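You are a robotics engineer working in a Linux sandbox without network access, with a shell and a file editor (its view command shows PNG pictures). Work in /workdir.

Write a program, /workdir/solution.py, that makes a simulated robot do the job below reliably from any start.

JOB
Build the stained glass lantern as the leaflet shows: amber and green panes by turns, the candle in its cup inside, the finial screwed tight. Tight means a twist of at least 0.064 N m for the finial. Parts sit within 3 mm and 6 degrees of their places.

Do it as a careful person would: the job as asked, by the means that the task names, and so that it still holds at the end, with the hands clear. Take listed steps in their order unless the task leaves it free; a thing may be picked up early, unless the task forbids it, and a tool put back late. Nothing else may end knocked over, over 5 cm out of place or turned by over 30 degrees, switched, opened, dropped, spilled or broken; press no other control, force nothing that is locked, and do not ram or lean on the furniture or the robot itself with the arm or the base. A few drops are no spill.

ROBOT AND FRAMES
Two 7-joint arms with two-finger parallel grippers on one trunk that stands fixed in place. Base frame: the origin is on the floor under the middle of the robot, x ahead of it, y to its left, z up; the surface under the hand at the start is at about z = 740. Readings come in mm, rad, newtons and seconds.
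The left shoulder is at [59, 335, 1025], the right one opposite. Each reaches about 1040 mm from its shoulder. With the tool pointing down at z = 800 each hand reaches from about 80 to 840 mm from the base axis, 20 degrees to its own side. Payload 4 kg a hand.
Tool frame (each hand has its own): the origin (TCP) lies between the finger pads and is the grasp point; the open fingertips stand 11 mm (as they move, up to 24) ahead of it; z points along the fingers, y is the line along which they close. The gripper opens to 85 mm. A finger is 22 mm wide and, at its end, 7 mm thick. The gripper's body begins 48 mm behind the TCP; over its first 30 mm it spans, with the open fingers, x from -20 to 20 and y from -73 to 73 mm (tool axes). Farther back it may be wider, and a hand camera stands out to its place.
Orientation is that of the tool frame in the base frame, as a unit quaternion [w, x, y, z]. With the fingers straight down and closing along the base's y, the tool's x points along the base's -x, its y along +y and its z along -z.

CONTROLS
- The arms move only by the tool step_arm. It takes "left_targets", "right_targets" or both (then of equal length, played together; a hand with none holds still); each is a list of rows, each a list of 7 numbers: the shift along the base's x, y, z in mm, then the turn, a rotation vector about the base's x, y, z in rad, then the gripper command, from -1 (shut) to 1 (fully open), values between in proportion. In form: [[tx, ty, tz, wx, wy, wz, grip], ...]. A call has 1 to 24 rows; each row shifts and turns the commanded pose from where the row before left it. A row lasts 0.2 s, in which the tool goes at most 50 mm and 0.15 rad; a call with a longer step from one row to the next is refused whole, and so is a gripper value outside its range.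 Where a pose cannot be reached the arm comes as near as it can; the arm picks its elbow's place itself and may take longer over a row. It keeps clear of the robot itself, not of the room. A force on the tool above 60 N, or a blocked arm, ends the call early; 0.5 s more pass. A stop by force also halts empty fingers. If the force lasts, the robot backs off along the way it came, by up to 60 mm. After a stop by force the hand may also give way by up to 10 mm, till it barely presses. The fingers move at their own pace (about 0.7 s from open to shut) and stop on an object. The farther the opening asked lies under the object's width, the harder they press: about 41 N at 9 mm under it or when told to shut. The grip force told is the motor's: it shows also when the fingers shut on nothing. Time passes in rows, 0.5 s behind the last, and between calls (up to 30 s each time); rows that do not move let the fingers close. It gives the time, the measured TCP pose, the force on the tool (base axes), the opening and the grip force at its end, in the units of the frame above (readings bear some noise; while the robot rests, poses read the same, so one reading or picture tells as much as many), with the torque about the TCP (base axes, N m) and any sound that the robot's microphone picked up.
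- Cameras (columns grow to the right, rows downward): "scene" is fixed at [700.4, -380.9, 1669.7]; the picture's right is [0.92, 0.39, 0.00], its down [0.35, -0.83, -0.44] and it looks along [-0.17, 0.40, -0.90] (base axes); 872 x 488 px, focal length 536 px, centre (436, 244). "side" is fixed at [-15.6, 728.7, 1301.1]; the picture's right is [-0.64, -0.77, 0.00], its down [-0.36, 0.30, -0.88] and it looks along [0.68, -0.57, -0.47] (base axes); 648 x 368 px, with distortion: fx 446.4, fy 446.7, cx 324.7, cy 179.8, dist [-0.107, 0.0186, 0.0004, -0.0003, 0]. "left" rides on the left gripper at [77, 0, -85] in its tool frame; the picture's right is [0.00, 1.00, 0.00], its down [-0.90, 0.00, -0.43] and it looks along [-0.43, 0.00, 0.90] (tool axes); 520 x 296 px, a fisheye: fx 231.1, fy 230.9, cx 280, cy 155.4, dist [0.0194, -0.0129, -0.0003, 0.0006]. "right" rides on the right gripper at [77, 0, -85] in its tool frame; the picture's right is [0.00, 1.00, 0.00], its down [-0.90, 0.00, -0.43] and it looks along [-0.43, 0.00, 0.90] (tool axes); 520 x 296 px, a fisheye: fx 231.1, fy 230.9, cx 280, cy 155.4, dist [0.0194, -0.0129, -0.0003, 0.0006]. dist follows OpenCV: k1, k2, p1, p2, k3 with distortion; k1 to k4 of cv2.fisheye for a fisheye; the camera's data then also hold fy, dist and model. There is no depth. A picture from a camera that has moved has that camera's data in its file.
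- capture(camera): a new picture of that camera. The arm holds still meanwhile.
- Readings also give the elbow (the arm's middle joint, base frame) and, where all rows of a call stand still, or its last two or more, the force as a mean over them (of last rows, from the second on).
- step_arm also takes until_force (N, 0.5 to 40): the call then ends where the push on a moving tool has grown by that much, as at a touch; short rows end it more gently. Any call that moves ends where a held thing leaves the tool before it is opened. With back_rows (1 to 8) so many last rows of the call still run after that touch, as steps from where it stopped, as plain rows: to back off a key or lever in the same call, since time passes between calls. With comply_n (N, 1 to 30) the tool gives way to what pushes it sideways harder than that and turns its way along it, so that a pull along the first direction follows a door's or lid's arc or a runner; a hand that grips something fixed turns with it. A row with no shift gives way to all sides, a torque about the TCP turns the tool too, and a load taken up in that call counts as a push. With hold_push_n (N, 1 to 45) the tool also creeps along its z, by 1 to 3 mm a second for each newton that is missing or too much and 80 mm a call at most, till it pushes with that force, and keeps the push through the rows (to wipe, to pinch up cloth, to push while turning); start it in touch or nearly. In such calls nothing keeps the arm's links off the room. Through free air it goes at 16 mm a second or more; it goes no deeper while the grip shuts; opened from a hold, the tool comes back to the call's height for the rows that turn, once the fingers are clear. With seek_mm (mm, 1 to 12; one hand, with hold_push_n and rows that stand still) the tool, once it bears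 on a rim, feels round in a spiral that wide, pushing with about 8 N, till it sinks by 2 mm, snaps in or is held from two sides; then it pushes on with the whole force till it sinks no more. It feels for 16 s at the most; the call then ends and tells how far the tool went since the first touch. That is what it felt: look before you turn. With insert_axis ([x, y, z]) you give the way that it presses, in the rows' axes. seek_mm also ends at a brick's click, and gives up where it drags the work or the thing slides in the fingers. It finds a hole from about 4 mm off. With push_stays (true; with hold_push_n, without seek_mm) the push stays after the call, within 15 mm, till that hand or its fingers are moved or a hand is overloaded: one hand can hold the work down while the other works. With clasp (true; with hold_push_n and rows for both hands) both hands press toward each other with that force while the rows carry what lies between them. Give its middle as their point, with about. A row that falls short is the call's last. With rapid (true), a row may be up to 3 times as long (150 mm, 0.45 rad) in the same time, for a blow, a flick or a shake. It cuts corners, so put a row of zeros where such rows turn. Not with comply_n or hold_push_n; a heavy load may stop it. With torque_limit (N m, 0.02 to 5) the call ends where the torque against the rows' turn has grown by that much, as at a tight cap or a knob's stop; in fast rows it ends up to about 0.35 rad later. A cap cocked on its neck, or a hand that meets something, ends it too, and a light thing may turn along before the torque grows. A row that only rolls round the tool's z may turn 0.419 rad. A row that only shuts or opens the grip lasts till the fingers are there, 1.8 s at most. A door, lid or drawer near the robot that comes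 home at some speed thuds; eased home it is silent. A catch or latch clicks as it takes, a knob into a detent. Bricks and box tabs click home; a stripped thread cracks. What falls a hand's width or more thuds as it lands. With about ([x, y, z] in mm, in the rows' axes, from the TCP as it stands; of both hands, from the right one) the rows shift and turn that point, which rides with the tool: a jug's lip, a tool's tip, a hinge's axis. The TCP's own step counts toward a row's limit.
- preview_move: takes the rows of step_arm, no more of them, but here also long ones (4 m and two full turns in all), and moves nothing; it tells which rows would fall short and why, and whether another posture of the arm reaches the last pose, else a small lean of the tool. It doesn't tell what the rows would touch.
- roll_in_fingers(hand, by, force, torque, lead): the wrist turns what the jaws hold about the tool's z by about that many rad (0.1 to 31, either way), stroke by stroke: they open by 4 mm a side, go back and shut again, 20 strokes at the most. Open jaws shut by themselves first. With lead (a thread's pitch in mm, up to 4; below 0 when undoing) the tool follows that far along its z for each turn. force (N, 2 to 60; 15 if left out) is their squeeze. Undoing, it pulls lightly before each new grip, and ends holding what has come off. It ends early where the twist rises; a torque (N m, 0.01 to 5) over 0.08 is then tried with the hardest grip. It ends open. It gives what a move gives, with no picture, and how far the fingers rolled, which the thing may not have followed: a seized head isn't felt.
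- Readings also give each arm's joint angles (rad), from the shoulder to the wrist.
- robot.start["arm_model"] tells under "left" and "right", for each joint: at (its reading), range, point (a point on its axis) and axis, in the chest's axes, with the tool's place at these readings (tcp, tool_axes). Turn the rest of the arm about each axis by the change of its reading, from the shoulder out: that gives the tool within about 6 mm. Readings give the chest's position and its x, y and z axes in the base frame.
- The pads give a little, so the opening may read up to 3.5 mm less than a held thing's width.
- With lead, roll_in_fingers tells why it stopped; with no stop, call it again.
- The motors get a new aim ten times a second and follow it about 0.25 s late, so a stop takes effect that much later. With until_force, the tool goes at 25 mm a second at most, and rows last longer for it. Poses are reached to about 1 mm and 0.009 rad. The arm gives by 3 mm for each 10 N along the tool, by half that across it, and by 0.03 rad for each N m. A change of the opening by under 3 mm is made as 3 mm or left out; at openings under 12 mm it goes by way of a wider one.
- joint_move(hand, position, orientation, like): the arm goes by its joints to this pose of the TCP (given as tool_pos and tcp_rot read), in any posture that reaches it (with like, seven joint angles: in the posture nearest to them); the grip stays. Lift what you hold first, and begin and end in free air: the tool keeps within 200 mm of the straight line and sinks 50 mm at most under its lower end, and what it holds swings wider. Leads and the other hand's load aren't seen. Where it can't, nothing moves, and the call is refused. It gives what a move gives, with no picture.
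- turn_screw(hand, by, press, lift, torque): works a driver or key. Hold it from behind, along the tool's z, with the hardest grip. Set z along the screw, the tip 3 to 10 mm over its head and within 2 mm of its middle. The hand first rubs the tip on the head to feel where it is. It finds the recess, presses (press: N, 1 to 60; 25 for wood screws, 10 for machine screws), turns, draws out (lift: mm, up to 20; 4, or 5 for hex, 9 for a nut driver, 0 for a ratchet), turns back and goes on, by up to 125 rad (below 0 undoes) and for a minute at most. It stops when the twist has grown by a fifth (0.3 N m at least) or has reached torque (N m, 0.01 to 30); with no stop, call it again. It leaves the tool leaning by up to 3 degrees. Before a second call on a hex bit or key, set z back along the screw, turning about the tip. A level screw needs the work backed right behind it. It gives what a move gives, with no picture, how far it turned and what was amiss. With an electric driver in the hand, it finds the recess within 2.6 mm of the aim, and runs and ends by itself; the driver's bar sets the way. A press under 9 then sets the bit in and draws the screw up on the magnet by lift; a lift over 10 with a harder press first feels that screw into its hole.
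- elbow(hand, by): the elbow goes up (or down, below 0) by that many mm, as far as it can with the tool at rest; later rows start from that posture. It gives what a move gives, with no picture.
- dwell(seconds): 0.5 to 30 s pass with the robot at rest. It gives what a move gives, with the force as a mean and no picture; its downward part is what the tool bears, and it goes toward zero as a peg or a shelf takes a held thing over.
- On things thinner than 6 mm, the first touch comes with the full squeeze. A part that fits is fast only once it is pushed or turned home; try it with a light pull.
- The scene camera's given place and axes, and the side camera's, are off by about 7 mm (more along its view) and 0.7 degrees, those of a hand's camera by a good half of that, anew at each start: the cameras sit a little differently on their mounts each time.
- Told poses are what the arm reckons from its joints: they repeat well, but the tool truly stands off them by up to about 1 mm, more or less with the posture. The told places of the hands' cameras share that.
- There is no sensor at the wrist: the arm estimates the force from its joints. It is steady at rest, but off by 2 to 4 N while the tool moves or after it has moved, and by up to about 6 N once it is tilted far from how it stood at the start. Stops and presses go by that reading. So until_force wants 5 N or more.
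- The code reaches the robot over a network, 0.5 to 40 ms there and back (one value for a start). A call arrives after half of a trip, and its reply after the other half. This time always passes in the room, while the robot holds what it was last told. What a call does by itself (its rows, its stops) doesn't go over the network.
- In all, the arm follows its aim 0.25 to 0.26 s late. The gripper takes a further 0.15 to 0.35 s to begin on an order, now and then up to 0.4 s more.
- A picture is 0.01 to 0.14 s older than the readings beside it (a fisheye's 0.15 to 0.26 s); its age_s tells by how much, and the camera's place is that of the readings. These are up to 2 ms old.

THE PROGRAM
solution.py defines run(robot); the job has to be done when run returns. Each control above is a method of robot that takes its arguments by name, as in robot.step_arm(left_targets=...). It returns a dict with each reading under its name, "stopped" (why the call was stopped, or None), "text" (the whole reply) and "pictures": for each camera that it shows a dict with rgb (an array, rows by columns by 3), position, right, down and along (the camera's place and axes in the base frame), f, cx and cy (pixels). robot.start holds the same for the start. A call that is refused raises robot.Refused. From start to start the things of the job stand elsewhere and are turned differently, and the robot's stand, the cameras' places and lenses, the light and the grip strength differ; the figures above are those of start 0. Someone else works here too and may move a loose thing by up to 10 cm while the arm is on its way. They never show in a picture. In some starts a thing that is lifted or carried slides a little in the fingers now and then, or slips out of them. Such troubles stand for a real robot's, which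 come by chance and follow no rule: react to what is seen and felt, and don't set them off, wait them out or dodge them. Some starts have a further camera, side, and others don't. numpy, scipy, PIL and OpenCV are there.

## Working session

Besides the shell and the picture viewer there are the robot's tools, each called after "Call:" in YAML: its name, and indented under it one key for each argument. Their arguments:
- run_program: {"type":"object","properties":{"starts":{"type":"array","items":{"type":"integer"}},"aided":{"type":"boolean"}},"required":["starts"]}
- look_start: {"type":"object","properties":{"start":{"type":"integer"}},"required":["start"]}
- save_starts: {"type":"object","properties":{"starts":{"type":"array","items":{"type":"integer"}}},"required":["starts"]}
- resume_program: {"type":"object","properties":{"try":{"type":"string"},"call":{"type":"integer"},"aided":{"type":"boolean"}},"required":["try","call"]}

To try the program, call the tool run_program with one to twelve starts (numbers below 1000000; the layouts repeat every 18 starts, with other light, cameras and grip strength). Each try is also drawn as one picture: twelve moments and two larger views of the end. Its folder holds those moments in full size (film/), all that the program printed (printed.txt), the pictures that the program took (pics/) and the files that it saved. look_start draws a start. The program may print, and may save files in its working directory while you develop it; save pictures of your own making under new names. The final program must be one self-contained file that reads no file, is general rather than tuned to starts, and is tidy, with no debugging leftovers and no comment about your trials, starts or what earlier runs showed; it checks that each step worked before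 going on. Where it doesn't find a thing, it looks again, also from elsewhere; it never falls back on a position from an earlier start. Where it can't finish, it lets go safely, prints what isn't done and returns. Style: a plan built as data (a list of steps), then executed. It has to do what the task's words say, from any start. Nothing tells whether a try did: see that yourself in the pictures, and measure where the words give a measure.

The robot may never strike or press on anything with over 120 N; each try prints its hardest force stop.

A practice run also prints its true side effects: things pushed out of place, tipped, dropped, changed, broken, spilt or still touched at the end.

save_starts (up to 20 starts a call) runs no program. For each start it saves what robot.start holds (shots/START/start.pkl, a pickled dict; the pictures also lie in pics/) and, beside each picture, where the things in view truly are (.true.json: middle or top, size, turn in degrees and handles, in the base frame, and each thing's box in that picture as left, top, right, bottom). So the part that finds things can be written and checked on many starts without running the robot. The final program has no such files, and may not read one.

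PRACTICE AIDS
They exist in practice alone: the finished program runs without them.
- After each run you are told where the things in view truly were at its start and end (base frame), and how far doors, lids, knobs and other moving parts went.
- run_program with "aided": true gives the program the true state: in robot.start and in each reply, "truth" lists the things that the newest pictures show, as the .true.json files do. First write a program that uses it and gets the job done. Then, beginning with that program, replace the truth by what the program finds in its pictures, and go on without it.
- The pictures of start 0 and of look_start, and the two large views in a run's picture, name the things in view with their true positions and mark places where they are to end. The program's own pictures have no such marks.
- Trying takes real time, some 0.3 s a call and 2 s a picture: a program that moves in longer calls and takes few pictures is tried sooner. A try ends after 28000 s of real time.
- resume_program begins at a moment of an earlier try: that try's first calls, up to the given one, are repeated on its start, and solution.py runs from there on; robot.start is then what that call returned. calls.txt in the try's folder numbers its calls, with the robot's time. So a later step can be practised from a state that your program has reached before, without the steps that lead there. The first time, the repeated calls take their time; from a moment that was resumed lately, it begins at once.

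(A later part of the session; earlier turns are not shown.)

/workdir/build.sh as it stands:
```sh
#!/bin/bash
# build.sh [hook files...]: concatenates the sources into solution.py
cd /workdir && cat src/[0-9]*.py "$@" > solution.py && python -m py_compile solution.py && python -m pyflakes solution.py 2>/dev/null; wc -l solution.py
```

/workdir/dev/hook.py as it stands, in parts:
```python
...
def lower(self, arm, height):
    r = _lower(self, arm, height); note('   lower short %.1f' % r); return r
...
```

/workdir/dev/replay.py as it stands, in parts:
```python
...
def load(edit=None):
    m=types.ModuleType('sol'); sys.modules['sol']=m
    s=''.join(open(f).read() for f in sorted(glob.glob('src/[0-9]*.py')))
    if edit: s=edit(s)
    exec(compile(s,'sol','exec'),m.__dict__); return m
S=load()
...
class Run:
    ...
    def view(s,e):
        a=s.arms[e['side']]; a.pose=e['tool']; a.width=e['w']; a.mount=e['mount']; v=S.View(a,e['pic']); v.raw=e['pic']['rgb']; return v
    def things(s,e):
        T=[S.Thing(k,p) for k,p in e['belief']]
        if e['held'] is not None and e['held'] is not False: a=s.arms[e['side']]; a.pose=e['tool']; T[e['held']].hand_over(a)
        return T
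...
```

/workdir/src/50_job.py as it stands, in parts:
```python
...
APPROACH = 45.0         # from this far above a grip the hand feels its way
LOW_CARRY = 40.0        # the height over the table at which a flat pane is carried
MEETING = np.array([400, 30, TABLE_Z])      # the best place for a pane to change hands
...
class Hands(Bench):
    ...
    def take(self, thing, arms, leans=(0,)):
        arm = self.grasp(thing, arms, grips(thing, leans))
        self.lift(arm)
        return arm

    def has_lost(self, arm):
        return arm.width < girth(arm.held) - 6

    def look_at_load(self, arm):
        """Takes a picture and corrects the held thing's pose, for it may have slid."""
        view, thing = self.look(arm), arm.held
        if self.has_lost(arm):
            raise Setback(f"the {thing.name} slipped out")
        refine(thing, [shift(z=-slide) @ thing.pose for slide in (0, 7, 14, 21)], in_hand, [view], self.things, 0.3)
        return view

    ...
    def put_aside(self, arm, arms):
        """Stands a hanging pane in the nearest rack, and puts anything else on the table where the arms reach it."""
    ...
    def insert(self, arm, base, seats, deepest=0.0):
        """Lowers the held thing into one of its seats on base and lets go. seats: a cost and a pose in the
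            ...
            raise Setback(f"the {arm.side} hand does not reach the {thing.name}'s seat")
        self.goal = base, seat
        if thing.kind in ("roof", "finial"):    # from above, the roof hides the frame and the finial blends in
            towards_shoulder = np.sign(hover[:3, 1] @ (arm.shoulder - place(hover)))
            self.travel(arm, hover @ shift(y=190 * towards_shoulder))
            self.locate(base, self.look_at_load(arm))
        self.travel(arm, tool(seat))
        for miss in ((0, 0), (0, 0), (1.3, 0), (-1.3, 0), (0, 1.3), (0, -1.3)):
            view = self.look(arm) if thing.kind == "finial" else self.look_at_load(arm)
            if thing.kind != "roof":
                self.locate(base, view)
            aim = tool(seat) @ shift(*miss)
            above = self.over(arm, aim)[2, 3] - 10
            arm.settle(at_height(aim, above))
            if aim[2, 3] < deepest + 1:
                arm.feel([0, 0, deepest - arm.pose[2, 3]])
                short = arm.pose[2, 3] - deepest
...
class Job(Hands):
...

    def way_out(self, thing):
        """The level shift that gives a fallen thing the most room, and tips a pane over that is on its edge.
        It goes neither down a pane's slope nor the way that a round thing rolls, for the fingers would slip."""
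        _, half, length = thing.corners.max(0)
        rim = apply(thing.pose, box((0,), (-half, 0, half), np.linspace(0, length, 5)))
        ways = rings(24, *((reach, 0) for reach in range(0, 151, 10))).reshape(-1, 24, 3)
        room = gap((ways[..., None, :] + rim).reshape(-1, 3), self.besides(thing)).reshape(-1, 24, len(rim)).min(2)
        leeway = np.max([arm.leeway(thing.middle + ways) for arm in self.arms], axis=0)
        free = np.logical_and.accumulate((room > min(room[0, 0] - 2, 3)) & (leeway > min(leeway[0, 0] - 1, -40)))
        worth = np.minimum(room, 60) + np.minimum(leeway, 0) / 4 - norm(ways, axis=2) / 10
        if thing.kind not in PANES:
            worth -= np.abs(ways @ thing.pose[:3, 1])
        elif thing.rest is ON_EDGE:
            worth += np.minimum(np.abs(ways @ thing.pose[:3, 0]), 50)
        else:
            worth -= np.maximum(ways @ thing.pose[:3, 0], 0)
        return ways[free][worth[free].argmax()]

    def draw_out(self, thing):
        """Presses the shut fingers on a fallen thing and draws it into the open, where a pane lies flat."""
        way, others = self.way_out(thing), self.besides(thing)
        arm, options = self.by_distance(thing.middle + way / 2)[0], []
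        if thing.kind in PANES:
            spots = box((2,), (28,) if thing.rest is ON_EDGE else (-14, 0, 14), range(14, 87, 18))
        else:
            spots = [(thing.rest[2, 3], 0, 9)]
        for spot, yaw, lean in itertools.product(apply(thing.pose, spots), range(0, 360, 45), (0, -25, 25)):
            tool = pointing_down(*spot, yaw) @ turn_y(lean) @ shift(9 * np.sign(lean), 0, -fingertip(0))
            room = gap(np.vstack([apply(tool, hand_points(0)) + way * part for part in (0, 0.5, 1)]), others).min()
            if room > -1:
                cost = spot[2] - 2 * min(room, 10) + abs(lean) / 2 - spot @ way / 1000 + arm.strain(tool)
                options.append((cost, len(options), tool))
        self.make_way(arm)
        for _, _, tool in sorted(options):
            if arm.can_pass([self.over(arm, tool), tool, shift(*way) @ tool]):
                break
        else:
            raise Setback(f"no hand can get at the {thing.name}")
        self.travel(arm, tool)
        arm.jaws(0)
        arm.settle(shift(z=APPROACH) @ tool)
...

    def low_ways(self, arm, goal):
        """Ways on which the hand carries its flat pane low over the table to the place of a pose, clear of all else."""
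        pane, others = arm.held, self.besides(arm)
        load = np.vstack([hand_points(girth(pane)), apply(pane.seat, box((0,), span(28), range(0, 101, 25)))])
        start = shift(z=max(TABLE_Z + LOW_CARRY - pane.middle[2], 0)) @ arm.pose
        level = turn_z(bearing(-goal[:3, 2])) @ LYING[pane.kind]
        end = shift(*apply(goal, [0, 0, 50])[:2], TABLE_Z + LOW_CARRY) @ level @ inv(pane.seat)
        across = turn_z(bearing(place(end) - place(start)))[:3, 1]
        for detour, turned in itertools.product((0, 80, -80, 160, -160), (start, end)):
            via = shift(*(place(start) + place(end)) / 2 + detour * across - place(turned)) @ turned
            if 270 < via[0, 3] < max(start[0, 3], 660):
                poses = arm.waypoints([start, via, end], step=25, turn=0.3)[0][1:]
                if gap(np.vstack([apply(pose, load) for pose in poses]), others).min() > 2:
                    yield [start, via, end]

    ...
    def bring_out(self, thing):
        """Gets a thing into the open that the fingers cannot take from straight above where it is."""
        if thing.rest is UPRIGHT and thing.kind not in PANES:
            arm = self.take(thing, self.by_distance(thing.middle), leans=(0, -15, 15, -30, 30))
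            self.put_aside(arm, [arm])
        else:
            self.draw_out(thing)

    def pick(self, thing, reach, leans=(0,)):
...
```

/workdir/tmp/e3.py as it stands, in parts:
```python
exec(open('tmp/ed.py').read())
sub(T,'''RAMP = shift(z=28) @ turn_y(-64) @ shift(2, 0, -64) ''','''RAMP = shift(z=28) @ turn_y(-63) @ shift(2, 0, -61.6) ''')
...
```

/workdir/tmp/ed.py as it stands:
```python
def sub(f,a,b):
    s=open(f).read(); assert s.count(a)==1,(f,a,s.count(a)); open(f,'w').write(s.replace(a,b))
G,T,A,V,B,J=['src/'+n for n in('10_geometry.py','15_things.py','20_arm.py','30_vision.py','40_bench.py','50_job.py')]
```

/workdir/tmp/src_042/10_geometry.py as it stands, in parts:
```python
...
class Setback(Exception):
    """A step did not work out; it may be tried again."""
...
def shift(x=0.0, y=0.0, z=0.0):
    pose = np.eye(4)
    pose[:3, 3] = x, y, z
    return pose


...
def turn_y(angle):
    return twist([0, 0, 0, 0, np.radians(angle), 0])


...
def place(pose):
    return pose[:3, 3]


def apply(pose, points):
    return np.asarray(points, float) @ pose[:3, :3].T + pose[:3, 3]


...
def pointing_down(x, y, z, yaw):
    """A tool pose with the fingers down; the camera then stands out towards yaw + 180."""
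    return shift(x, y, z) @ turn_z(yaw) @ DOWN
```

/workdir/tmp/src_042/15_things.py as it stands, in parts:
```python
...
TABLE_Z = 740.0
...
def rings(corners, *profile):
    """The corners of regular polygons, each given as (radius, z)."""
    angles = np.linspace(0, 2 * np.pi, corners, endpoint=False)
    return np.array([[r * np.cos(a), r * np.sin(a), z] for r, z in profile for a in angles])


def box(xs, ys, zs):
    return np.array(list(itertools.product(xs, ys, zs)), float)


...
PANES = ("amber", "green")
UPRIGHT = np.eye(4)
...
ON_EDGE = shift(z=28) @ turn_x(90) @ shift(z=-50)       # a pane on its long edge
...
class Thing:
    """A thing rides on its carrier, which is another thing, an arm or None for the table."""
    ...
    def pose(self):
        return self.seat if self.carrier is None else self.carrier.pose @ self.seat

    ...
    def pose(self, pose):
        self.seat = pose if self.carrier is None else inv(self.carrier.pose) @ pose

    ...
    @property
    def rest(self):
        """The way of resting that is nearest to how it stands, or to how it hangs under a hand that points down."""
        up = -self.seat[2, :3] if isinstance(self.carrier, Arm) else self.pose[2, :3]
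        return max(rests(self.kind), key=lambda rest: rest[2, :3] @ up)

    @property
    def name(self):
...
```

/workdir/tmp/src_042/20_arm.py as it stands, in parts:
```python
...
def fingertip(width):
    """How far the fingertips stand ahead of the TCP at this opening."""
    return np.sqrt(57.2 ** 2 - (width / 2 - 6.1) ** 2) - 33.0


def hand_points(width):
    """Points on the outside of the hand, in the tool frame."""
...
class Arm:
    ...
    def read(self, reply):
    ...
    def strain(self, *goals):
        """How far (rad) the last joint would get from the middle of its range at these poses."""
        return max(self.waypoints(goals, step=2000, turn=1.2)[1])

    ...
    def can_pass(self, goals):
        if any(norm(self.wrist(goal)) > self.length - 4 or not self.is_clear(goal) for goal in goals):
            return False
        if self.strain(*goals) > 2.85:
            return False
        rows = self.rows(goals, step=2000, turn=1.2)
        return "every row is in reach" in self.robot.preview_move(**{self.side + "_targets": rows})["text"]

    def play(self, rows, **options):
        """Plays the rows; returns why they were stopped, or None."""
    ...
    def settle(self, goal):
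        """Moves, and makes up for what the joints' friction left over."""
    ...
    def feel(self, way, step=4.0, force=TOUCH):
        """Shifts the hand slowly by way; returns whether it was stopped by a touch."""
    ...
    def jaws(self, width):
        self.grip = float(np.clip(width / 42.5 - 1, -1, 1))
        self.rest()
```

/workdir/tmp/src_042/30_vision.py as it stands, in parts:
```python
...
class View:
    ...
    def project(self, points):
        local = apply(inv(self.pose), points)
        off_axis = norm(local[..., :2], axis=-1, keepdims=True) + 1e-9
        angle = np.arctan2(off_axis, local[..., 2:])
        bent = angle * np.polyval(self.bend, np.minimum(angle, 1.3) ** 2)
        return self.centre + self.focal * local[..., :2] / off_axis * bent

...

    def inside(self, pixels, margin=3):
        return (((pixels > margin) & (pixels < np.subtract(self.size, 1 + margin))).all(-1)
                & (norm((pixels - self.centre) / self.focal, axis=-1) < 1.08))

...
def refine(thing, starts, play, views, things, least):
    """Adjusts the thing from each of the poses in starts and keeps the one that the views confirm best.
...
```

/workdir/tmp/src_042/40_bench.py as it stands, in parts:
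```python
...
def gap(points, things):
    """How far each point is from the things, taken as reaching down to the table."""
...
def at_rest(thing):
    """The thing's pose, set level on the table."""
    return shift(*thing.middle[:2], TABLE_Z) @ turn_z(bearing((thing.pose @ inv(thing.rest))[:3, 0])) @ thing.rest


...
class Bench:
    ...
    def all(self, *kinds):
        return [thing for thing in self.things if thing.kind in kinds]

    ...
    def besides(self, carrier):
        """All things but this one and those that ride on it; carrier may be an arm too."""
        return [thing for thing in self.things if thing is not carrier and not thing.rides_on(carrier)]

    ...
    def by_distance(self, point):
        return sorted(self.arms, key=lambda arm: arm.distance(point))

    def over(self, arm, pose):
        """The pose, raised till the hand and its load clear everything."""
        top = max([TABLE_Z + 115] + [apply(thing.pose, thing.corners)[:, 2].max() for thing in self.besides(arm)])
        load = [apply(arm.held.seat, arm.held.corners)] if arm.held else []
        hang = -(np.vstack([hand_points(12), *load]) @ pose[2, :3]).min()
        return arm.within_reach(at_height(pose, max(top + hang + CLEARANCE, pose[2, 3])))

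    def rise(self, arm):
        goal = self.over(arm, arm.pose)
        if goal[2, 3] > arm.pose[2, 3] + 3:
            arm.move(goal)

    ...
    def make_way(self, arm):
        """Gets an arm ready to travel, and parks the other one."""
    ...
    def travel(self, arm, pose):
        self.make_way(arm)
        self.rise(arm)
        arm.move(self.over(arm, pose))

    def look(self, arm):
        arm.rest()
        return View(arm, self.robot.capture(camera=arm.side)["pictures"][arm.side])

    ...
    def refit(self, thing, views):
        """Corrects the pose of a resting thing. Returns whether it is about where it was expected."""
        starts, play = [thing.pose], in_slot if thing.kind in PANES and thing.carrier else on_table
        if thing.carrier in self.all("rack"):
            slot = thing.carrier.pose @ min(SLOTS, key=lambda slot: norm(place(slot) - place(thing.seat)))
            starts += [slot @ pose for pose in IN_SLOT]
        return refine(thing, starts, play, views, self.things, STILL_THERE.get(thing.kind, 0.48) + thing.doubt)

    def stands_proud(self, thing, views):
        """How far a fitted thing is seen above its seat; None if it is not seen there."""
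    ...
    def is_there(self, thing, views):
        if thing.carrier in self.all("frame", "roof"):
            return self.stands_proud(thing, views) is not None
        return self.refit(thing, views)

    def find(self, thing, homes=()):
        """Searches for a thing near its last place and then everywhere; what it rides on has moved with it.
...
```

View /workdir/tmp/show.png

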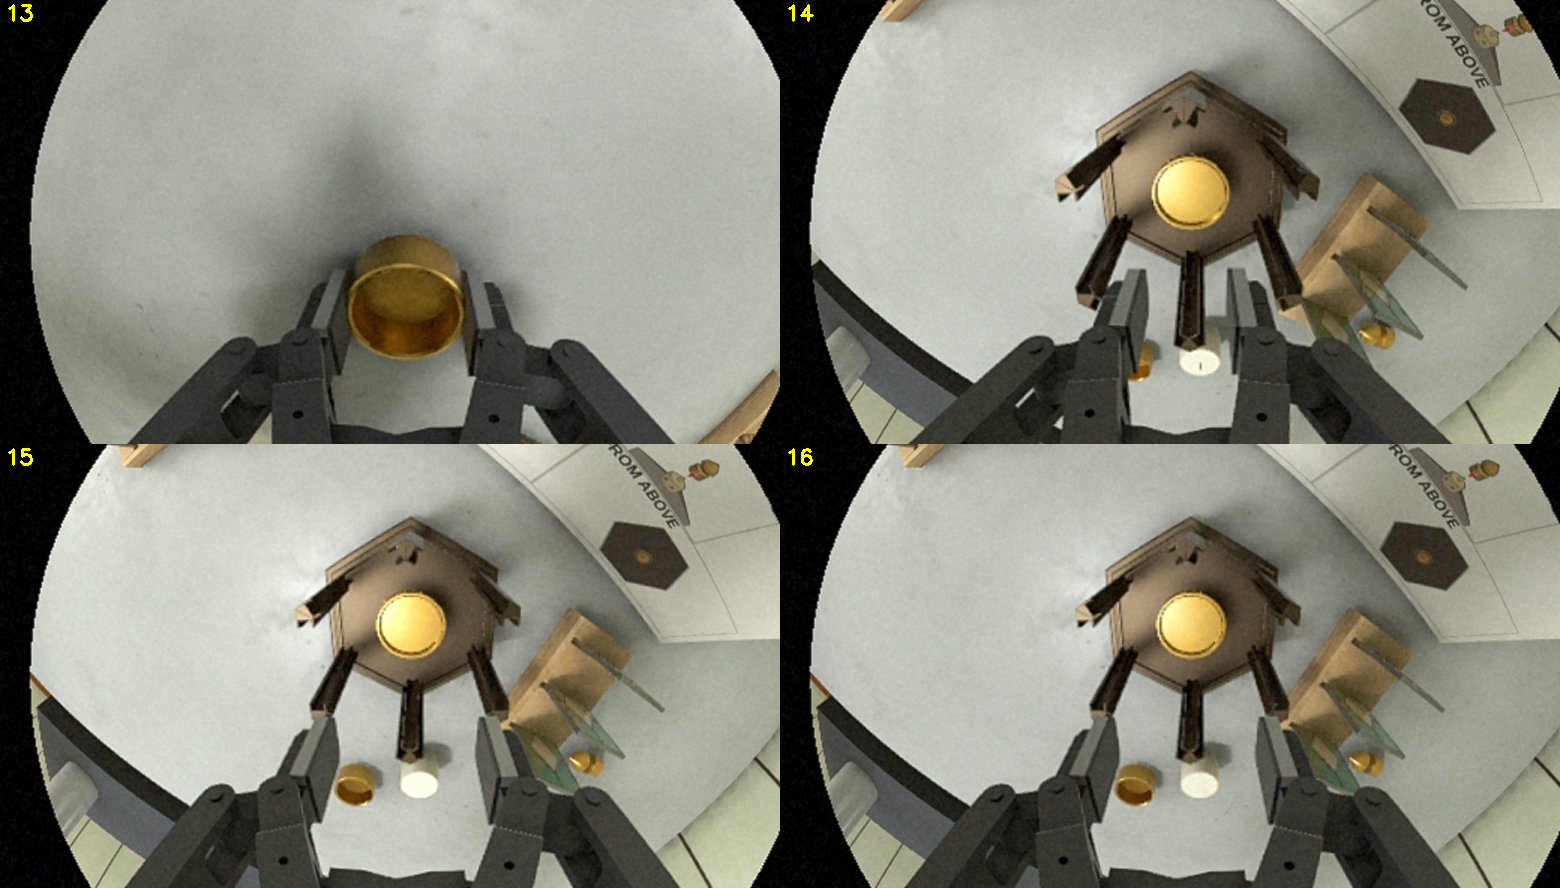

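```bash
cd /workdir; cat > tmp/seated.py <<'E'
import sys; sys.path.insert(0,'dev')
from replay import *
N={'cup':'candle cup','candle':'lantern candle','finial':'finial'}
rows=[]
paths=sorted(glob.glob('runs/04[2-4]_start*/log.pkl')+glob.glob('runs/03[02]_start*/log.pkl'))[int(sys.argv[1])::2]
for p in paths:
    R=Run(p[:-8]); last={}
    for i,e in enumerate(R.L):
        for t in e['truth'] or []: last[t['name']]=np.array(t['centre'])
        if i<8 or len(e['belief'])<13 or not all(n in last for n in N.values()): continue
        T=R.things(e); K={t.kind:t for t in T}; fr=K['frame']
        on={k:np.linalg.norm((last[N[k]]-fr.middle)[:2])<6 and last[N[k]][2]<{'cup':790,'candle':803,'finial':945}[k] for k in N}
        roof_on=np.linalg.norm((K['roof'].middle-fr.middle)[:2])<6 and K['roof'].pose[2,3]<850
        panes=any(np.linalg.norm((t.middle-fr.middle)[:2])<70 for t in T if t.kind in S.PANES)
        for k,base,z in(('cup',fr,34),('candle',fr,37),('finial',K['roof'],70)):
            if k=='cup' and (on['candle'] or panes or roof_on): continue
            if k=='candle' and (not on['cup'] or panes or roof_on): continue
            if k=='finial' and not roof_on: continue
            if isinstance(K[k].carrier,FakeArm): continue
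            th=S.Thing(k,S.shift(z=z),base); TT=[th if t is K[k] else t for t in T]
            if k=='candle': K['cup'].pose=fr.pose@S.shift(z=34)
            cam=np.array(e['pic']['position'])-th.middle
            if np.linalg.norm(cam)>420: continue
            v=R.view(e)
            if not v.inside(v.project(th.middle)): continue
            S.refine(base,[base.pose],S.on_table,[v],TT,0.48)
            q=S.refine(th,[S.shift(z=h)@th.pose for h in(0,8,16)],S.in_seat,[v],TT,0.0)
            off=S.place(th.seat)-[0,0,z]
            rows.append((k,bool(on[k]),np.degrees(np.arctan2(np.linalg.norm(cam[:2]),cam[2])),np.linalg.norm(cam),q,np.linalg.norm(off[:2]),off[2],p[5:-8],i))
pickle.dump(rows,open('tmp/seated%s.pkl'%sys.argv[1],'wb'))
E
(python tmp/seated.py 0 & python tmp/seated.py 1; wait); cat > tmp/seated_s.py <<'E'
import pickle,numpy as np
R=pickle.load(open('tmp/seated0.pkl','rb'))+pickle.load(open('tmp/seated1.pkl','rb'))
for k,least in(('cup',.48),('candle',.62),('finial',.3)):
  for on in(True,False):
    for a,b in((0,15),(15,23),(23,28),(28,35),(35,45),(45,90)):
        r=[x for x in R if x[0]==k and x[1]==on and a<=x[2]<b]
        if r:
            ok=[x for x in r if x[4]>least and x[5]<4.5 and x[6]>-7.5]
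            print(k,on,(a,b),len(r),'seen',len(ok),'q',np.percentile([x[4] for x in r],[0,10,50,90,100]).round(2),'dz',np.percentile([x[6] for x in r],[0,50,100]).round(1),[(x[7],x[8],round(x[4],2),round(x[6],1)) for x in ok[:3]] if not on else '')
E
python tmp/seated_s.py
```

```text
cup True (15, 23) 89 seen 78 q [0.2  0.47 0.61 0.89 0.95] dz [-3.6  1.3  4.8] 
cup True (28, 35) 10 seen 9 q [0.45 0.49 0.61 0.84 0.85] dz [-0.   1.2  2.4] 
cup True (35, 45) 7 seen 2 q [0.25 0.28 0.32 0.59 0.73] dz [-0.8  0.3  0.7] 
cup True (45, 90) 50 seen 3 q [0.   0.   0.   0.39 0.69] dz [-3.9  0.   1.3] 
cup False (15, 23) 4 seen 2 q [0.06 0.18 0.57 0.7  0.7 ] dz [-1.4  0.2 13.2] [('044_start3017', 15, np.float64(0.7), np.float64(0.2)), ('044_start3017', 16, np.float64(0.69), np.float64(0.1))]
cup False (28, 35) 78 seen 0 q [0.   0.   0.06 0.77 0.89] dz [-11.6   0.   23.8] []
cup False (35, 45) 9 seen 0 q [0.03 0.07 0.7  0.75 0.76] dz [-12.8 -10.2  -0.1] []
cup False (45, 90) 81 seen 0 q [0.   0.   0.   0.36 0.76] dz [-16.2   0.    8.1] []
candle True (15, 23) 61 seen 54 q [0.   0.   0.91 0.95 0.97] dz [-3.5 -0.2  3.8] 
candle True (23, 28) 10 seen 10 q [0.84 0.87 0.92 0.93 0.94] dz [-1.8 -0.3  0.5] 
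candle True (28, 35) 81 seen 81 q [0.78 0.88 0.93 0.95 0.98] dz [-1.4  0.3  2.9] 
candle True (35, 45) 78 seen 78 q [0.68 0.76 0.85 0.97 0.98] dz [-0.8  2.2  5.7] 
candle True (45, 90) 65 seen 49 q [0.   0.   0.93 0.99 1.  ] dz [-0.5  0.7  2.2] 
candle False (15, 23) 41 seen 0 q [0.   0.18 0.4  0.53 0.65] dz [-15.  -10.3  18.3] []
candle False (23, 28) 3 seen 0 q [0.25 0.27 0.38 0.56 0.61] dz [-12.8 -10.7 -10.5] []
candle False (28, 35) 9 seen 0 q [0.06 0.06 0.1  0.12 0.12] dz [-2.5  2.1 16.4] []
candle False (35, 45) 7 seen 0 q [0.09 0.09 0.22 0.25 0.26] dz [-6.8 13.8 14.2] []
candle False (45, 90) 45 seen 0 q [0.   0.   0.   0.3  0.42] dz [-3.3  0.  18.8] []
finial True (23, 28) 92 seen 92 q [0.35 0.4  0.52 0.79 0.86] dz [-3.8 -2.1  5.1] 
finial True (28, 35) 4 seen 4 q [0.4  0.4  0.44 0.61 0.67] dz [-3.2 -2.8 -0.8] 
finial True (35, 45) 1 seen 1 q [0.96 0.96 0.96 0.96 0.96] dz [0.4 0.4 0.4] 
finial False (0, 15) 1 seen 0 q [0.46 0.46 0.46 0.46 0.46] dz [-13.3 -13.3 -13.3] []
finial False (15, 23) 4 seen 0 q [0.39 0.39 0.42 0.45 0.46] dz [-20.6 -18.1 -11.7] []
finial False (23, 28) 2 seen 0 q [0.05 0.06 0.1  0.13 0.14] dz [-0.3  0.7  1.8] []
finial False (28, 35) 50 seen 0 q [0.   0.02 0.05 0.09 0.25] dz [-8.3 -4.5 17.5] []
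finial False (35, 45) 19 seen 0 q [0.   0.02 0.05 0.07 0.08] dz [-8.6  1.8  6.1] []
finial False (45, 90) 123 seen 2 q [0.   0.   0.02 0.1  0.41] dz [-11.8   0.   27.4] [('043_start3009', 81, np.float64(0.41), np.float64(3.4)), ('043_start3011', 74, np.float64(0.33), np.float64(1.7))]
```

```bash
cd /workdir; python - <<'E'
exec(open('tmp/ed.py').read())
sub(B,'''        if thing.carrier in self.all("frame", "roof"):
            return self.stands_proud(thing, views) is not None
        return self.refit(thing, views)
''','''        if thing.carrier not in self.all("frame", "roof"):
            return self.refit(thing, views)
        if thing.kind == "cup":     # from steeply above, its empty socket has the same outline
            views = [view for view in views if view.slant(thing.middle) > 27]
        return self.stands_proud(thing, views) is not None
''')
sub(V,'''    def inside(self, pixels, margin=3):
''','''    def slant(self, point):
        """How far off the vertical the point is seen."""
        way = place(self.pose) - point
        return np.degrees(np.arccos(way[2] / norm(way)))

    def inside(self, pixels, margin=3):
''')
sub(A,'''    def rest(self):
        self.play([[0.0] * 6 + [self.grip]])
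''','''    def rest(self):
        """Waits for the fingers; once more if that is cut short."""
        for _ in range(2):
            if not self.read(self.robot.step_arm(**{self.side + "_targets": [[0.0] * 6 + [self.grip]]}))["stopped"]:
                return
''')
sub(J,'''    def look_at_load(self, arm):
        """Takes a picture and corrects the held thing's pose, for it may have slid."""
        view, thing = self.look(arm), arm.held
        if self.has_lost(arm):
            raise Setback(f"the {thing.name} slipped out")
        refine(thing, [shift(z=-slide) @ thing.pose for slide in (0, 7, 14, 21)], in_hand, [view], self.things, 0.3)
''','''    def look_at_load(self, arm, slides=(0, 7, 14, 21)):
        """Takes a picture and corrects the held thing's pose, for it may have slid by about one of the slides."""
        view, thing = self.look(arm), arm.held
        if self.has_lost(arm):
            raise Setback(f"the {thing.name} slipped out")
        refine(thing, [shift(z=-slide) @ thing.pose for slide in slides], in_hand, [view], self.things, 0.3)
''')
sub(J,'''view = self.look(arm) if thing.kind == "finial" else self.look_at_load(arm)''','''view = self.look_at_load(arm, slides=()) if thing.kind == "finial" else self.look_at_load(arm)''')
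E
grep -B8 -A12 "SETBACK the frame is stuck" runs/044_start3014/notes.txt | cut -c1-220; for s in 3019 3020 3021; do echo; sed -n '/== pick_only/,$p' runs/044_start$s/notes.txt | head -14 | cut -c1-220; done; echo;  sed -n '/== pick_only/,$p' runs/044_start3017/notes.txt | head -42 | cut -c1-220
```

```text
[17] t=127 call=94 left views_of<confirm<fit_round w=49.2 [680.2, 65.3, 904.0]
   fit frame on_table OK [0.79] moved [-0.4, -0.2, -0.0] err [-0.9, -1.4, 0.5] tilt 0/0.0
   fit candle in_seat OK [0.87, 0.89, 0.86] moved [-0.6, 0.3, -0.2] err [-1.7, -1.1, -1.2] tilt 0/0.3
== fetch_frame t 127.0
[18] t=133 call=99 left grasp<fetch_frame w=35.2 [620.6, 78.8, 904.0]
   fit frame on_table OK [0.88] moved [0.8, 0.7, -0.0] err [-0.1, -0.7, 0.5] tilt 0/0.0
[19] t=139 call=104 left grasp<fetch_frame w=14.8 [620.7, 79.5, 854.9]
   fit frame on_table OK [0.84] moved [0.1, -0.1, 0.0] err [-0.2, -0.6, 0.5] tilt 0/0.0
SETBACK the frame is stuck
== recover t 141.7
[20] t=146 call=112 left views_of<find<recover w=36.0 [610.1, 68.5, 903.6]
   fit frame on_table OK [0.89, 0.89, 0.18, 0.13, 0.11] moved [2.0, 6.0, 0.0] err [-0.6, 0.2, 0.5] tilt 0/0.0
== fetch_frame t 147.3
[21] t=151 call=118 left grasp<fetch_frame w=36.0 [629.5, 13.8, 904.3]
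   fit frame on_table OK [0.93] moved [0.5, -0.5, -0.0] err [-0.1, -0.3, 0.5] tilt 0/0.0
[22] t=158 call=124 left grasp<fetch_frame w=14.8 [630.9, 12.5, 854.0]
   fit frame on_table OK [0.86] moved [0.1, 0.0, 0.0] err [0.0, -0.1, 0.5] tilt 0/0.0
[23] t=171 call=135 left fetch_frame w=35.5 [518.7, -50.7, 904.1]
   fit frame on_table FAIL [0.13] moved [0.0, 0.0, 0.0] err [-12.4, 8.5, 0.5] tilt 0/0.0
[24] t=172 call=137 left views_of<find<fetch_frame w=35.5 [518.6, -50.7, 904.0]
   fit frame on_table OK [0.94, 0.07] moved [12.8, -8.7, -0.0] err [0.5, -0.2, 0.5] tilt 0/0.0

== pick_only t 249.6
SETBACK no hand can get at the finial
== recover t 249.6
== pick_only t 252.1
   lower short -0.0
[34] t=277 call=225 left views_of<find<draw_out<bring_out w=85.3 [394.7, 107.0, 974.3]
   fit finial on_table OK [0.19, 0.89, 0.63, 0.62, 0.88, 0.34] moved [22.0, -97.6, -0.0] err [1.9, -0.5, 0.1] tilt 89/90.0
SETBACK no hand can get at the finial
== recover t 276.9
== pick_only t 278.8
SETBACK no hand can get at the finial
== recover t 278.8
== put_down t 280.5
== pick_only t 280.5

== pick_only t 271.0
SETBACK no hand can get at the finial
== recover t 271.0
== pick_only t 272.8
   lower short -0.3
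[38] t=296 call=248 left views_of<find<draw_out<bring_out w=85.3 [334.4, 71.0, 974.6]
   fit finial on_table OK [0.54, 0.99, 0.71, 0.71, 0.99, 0.39] moved [-0.4, 3.5, -0.0] err [0.8, -0.5, 0.1] tilt 87/90.0
[39] t=299 call=264 left grasp<take<lay_for_tipping<stand_up w=45.1 [347.4, 76.4, 972.0]
   fit finial on_table OK [0.99] moved [0.3, -0.6, 0.0] err [1.1, -0.9, 0.1] tilt 87/90.0
[40] t=302 call=267 left grasp<take<lay_for_tipping<stand_up w=45.1 [347.0, 76.6, 810.8]
   fit finial on_table OK [0.89] moved [-0.7, -0.1, -0.0] err [0.4, -1.1, 0.1] tilt 87/90.0
[41] t=309 call=273 left grasp<take<lay_for_tipping<stand_up w=24.8 [345.8, 75.5, 765.0]
   fit finial on_table OK [0.85] moved [-0.3, 0.1, -0.0] err [0.4, -1.2, 0.1] tilt 87/90.0
[42] t=320 call=280 left look_at_load<set_down<carry_to<lay_for_tipping w=24.8 [432.7, 222.6, 972.6]

== pick_only t 270.8
SETBACK no hand can get at the finial
== recover t 270.8
== pick_only t 272.7
   lower short -0.6
[37] t=300 call=247 right views_of<find<draw_out<bring_out w=85.2 [365.0, 16.8, 974.6]
   fit finial on_table OK [0.93, 0.73, 0.33, 0.75, 0.93, 0.93] moved [46.0, -30.1, -0.0] err [0.3, 0.4, 0.1] tilt 89/90.0
SETBACK no hand can get at the finial
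== recover t 304.8
== pick_only t 307.4
SETBACK no hand can get at the finial
== recover t 307.4
== put_down t 309.2
== pick_only t 309.2

== pick_only t 362.8
SETBACK no hand can get at the finial
== recover t 362.8
== pick_only t 364.7
[50] t=373 call=335 left grasp<take<bring_out<pick w=43.9 [453.4, 137.5, 974.4]
   fit finial on_table OK [0.98] moved [-0.7, 0.9, 0.0] err [-1.0, 0.5, 0.0] tilt 0/0.0
[51] t=376 call=338 left grasp<take<bring_out<pick w=43.9 [451.6, 136.8, 812.6]
   fit finial on_table OK [0.9] moved [0.9, -0.8, -0.0] err [-0.0, -0.2, -0.0] tilt 0/0.0
[52] t=383 call=345 left grasp<take<bring_out<pick w=24.4 [452.7, 136.2, 767.6]
   fit finial on_table OK [0.69] moved [-0.1, -0.8, 0.0] err [-0.3, -0.1, 0.0] tilt 1/0.0
[53] t=396 call=352 left look_at_load<set_down<carry_to<put_aside w=24.4 [404.7, 156.7, 974.2]
   fit finial in_hand OK [0.8, 0.22, 0.18, 0.09] moved [-0.2, 0.1, -0.5] err [1.5, 0.3, -0.9] tilt 2/0.7
   lower short -0.0
[54] t=411 call=364 left grasp<take<pick<pick_only w=44.9 [411.6, 160.3, 972.1]
   fit finial on_table OK [0.91] moved [-1.8, -1.6, -0.0] err [-0.9, -0.5, -0.0] tilt 0/0.0
[55] t=414 call=367 left grasp<take<pick<pick_only w=44.9 [408.6, 157.9, 813.8]
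   fit finial on_table OK [0.92] moved [0.2, 0.4, -0.0] err [-0.7, -0.0, -0.0] tilt 0/0.0
[56] t=419 call=372 left grasp<take<pick<pick_only w=24.4 [409.4, 159.8, 770.1]
   fit finial on_table OK [0.8] moved [0.4, -0.3, -0.0] err [-0.5, -0.5, -0.0] tilt 0/0.0
   >> step_arm 422.1 move<rise<lift<take ['heard: thud']
SETBACK something slipped out of the left hand
== recover t 422.1
[57] t=426 call=379 left views_of<find<track_down<recover w=37.0 [409.3, 159.3, 990.1]
   fit finial on_table FAIL [0.0] moved [0.0, 0.0, 0.0] err [-172.5, 35.5, -0.0] tilt 0/0.0
   fit finial on_table FAIL [] moved [0.0, 0.0, 0.0] err [-172.6, 35.2, 0.0] tilt 0/0.0
[58] t=428 call=382 left look_from<look_at<views_of<find w=37.0 [353.1, 94.1, 1001.1]
   fit finial on_table FAIL [0.0] moved [0.0, 0.0, 0.0] err [-172.5, 35.5, -0.0] tilt 0/0.0
   fit finial on_table FAIL [] moved [0.0, 0.0, 0.0] err [-172.6, 35.2, 0.0] tilt 0/0.0
[59] t=432 call=385 left look_from<look_at<views_of<find w=37.0 [487.5, 120.4, 999.3]
   fit finial on_table FAIL [0.0] moved [0.0, 0.0, 0.0] err [-172.5, 35.5, -0.0] tilt 0/0.0
   fit finial on_table OK [0.48, 0.2, 0.59, 0.57] moved [148.8, -50.0, 12.1] err [-4.7, -2.1, -10.9] tilt 0/90.0
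== pick_only t 434.1
SETBACK no hand can get at the finial
== recover t 434.1
== put_down t 435.8
== pick_only t 435.8
SETBACK no hand can get at the finial
== recover t 435.8
== pick_only t 437.6
SETBACK no hand can get at the finial
== recover t 437.6
== pick_only t 439.3
```

```bash
cd /workdir; python - <<'E'
exec(open('tmp/ed.py').read())
s=open(J).read()
a=s.index('    def way_out(self, thing):'); b=s.index('    def low_ways(')
s=s[:a]+'''    def way_out(self, thing):
        """The level shift that gives a thing the most room, and tips a pane over that is on its edge."""
        others, (_, half, length) = self.besides(thing), thing.corners.max(0)
        rim = apply(thing.pose, box((0,), (-half, 0, half), np.linspace(0, length, 5)))
        ways = rings(24, *((reach, 0) for reach in range(0, 151, 10))).reshape(-1, 24, 3)
        room = gap((ways[..., None, :] + rim).reshape(-1, 3), others).reshape(-1, 24, len(rim)).min(2)
        leeway = np.max([arm.leeway(thing.middle + ways) for arm in self.arms], axis=0)
        free = np.logical_and.accumulate((room > min(room[0, 0] - 2, 3)) & (leeway > min(leeway[0, 0] - 1, -40)))
        worth = np.minimum(room, 60) + np.minimum(leeway, 0) / 4 - norm(ways, axis=2) / 10
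        across, sideways, along = np.moveaxis(ways @ thing.pose[:3, :3], 2, 0)
        if thing.kind not in PANES:     # the fingers need room behind it, and it should not roll
            free[1:] &= gap(thing.middle - BEHIND / 10 * ways[1], others) > 14
            worth += (along / 10 - np.abs(sideways) / 2) * (thing.rest is not UPRIGHT)
        elif thing.rest is ON_EDGE:
            worth += np.minimum(np.abs(across), 50)
        else:                           # down its own slope the fingers would slip
            worth -= np.maximum(across, 0)
        return ways[free][worth[free].argmax()]

    def draw_out(self, thing):
        """Slides a thing into the open with the shut fingers. They press on a pane, and push anything else."""
        way, others = self.way_out(thing), self.besides(thing)
        arm, options = self.by_distance(thing.middle + way / 2)[0], []
        if thing.kind in PANES:
            spots = apply(thing.pose, box((2,), (28,) if thing.rest is ON_EDGE else (-14, 0, 14), range(14, 87, 18)))
        else:
            ahead = way / max(norm(way), 1)
            spots, way = [np.append((thing.middle - BEHIND * ahead)[:2], TABLE_Z + 4)], way + 12 * ahead
        for spot, yaw, lean in itertools.product(spots, range(0, 360, 30), (0, -30, 30)):
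            tool = pointing_down(*spot, yaw) @ turn_y(lean) @ shift(9 * np.sign(lean), 0, -fingertip(0))
            room = gap(np.vstack([apply(tool, hand_points(0)) + way * part for part in (0, 0.5, 1)]), others).min()
            if room > -1:
                cost = spot[2] - 2 * min(room, 10) + abs(lean) / 2 - spot @ way / 1000 + arm.strain(tool)
                options.append((cost, len(options), tool))
        self.make_way(arm)
        for _, _, tool in sorted(options):
            if arm.can_pass([self.over(arm, tool), tool, shift(*way) @ tool]):
                break
        else:
            raise Setback(f"no hand can get at the {thing.name}")
        self.travel(arm, tool)
        arm.jaws(0)
        arm.settle(shift(z=APPROACH) @ tool)
        if thing.kind in PANES:
            self.lower(arm, tool[2, 3])
            arm.play(arm.rows([shift(*way) @ arm.pose], step=6), hold_push_n=8, insert_axis=[0, 0, -1])
        elif not arm.feel([0, 0, -APPROACH]):
            arm.feel(way, force=8)
        self.rise(arm)
        arm.jaws(85)
        thing.pose, thing.awkward = shift(*way) @ at_rest(thing), False
        self.find(thing)

'''+s[b:]
open(J,'w').write(s)
sub(J,'''        """Gets a thing into the open that the fingers cannot take from straight above where it is."""
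        if thing.rest is UPRIGHT and thing.kind not in PANES:
            arm = self.take(thing, self.by_distance(thing.middle), leans=(0, -15, 15, -30, 30))
            self.put_aside(arm, [arm])
        else:
            self.draw_out(thing)
''','''        """Gets a thing into the open that cannot be taken from straight above: slides it, or takes it aslant."""
        if self.setbacks % 4 == 3:
            self.find(thing)
        if thing.kind in PANES or self.setbacks % 2 == 0 and thing.kind != "roof":
            self.draw_out(thing)
        else:
            arm = self.take(thing, self.by_distance(thing.middle), leans=(0, -15, 15, -30, 30))
            self.put_aside(arm, [arm])
''')
sub(J,'''LOW_CARRY = 40.0 ''','''BEHIND = 40.0           # how far behind a thing's middle the fingers come down to push it
LOW_CARRY = 40.0 ''')
E
sed -i "s/MODE.update(.*/MODE.update(up=random.random() < 0.3, yaw=random.choice((0, 45, 70, 90, 90, 135)), gap=random.choice((2, 6, 12)))/" dev/near.py
./build.sh dev/hook.py dev/near.py;  awk 'length>120{print FILENAME": "FNR}' src/*.py
```

```text
1792 solution.py
```

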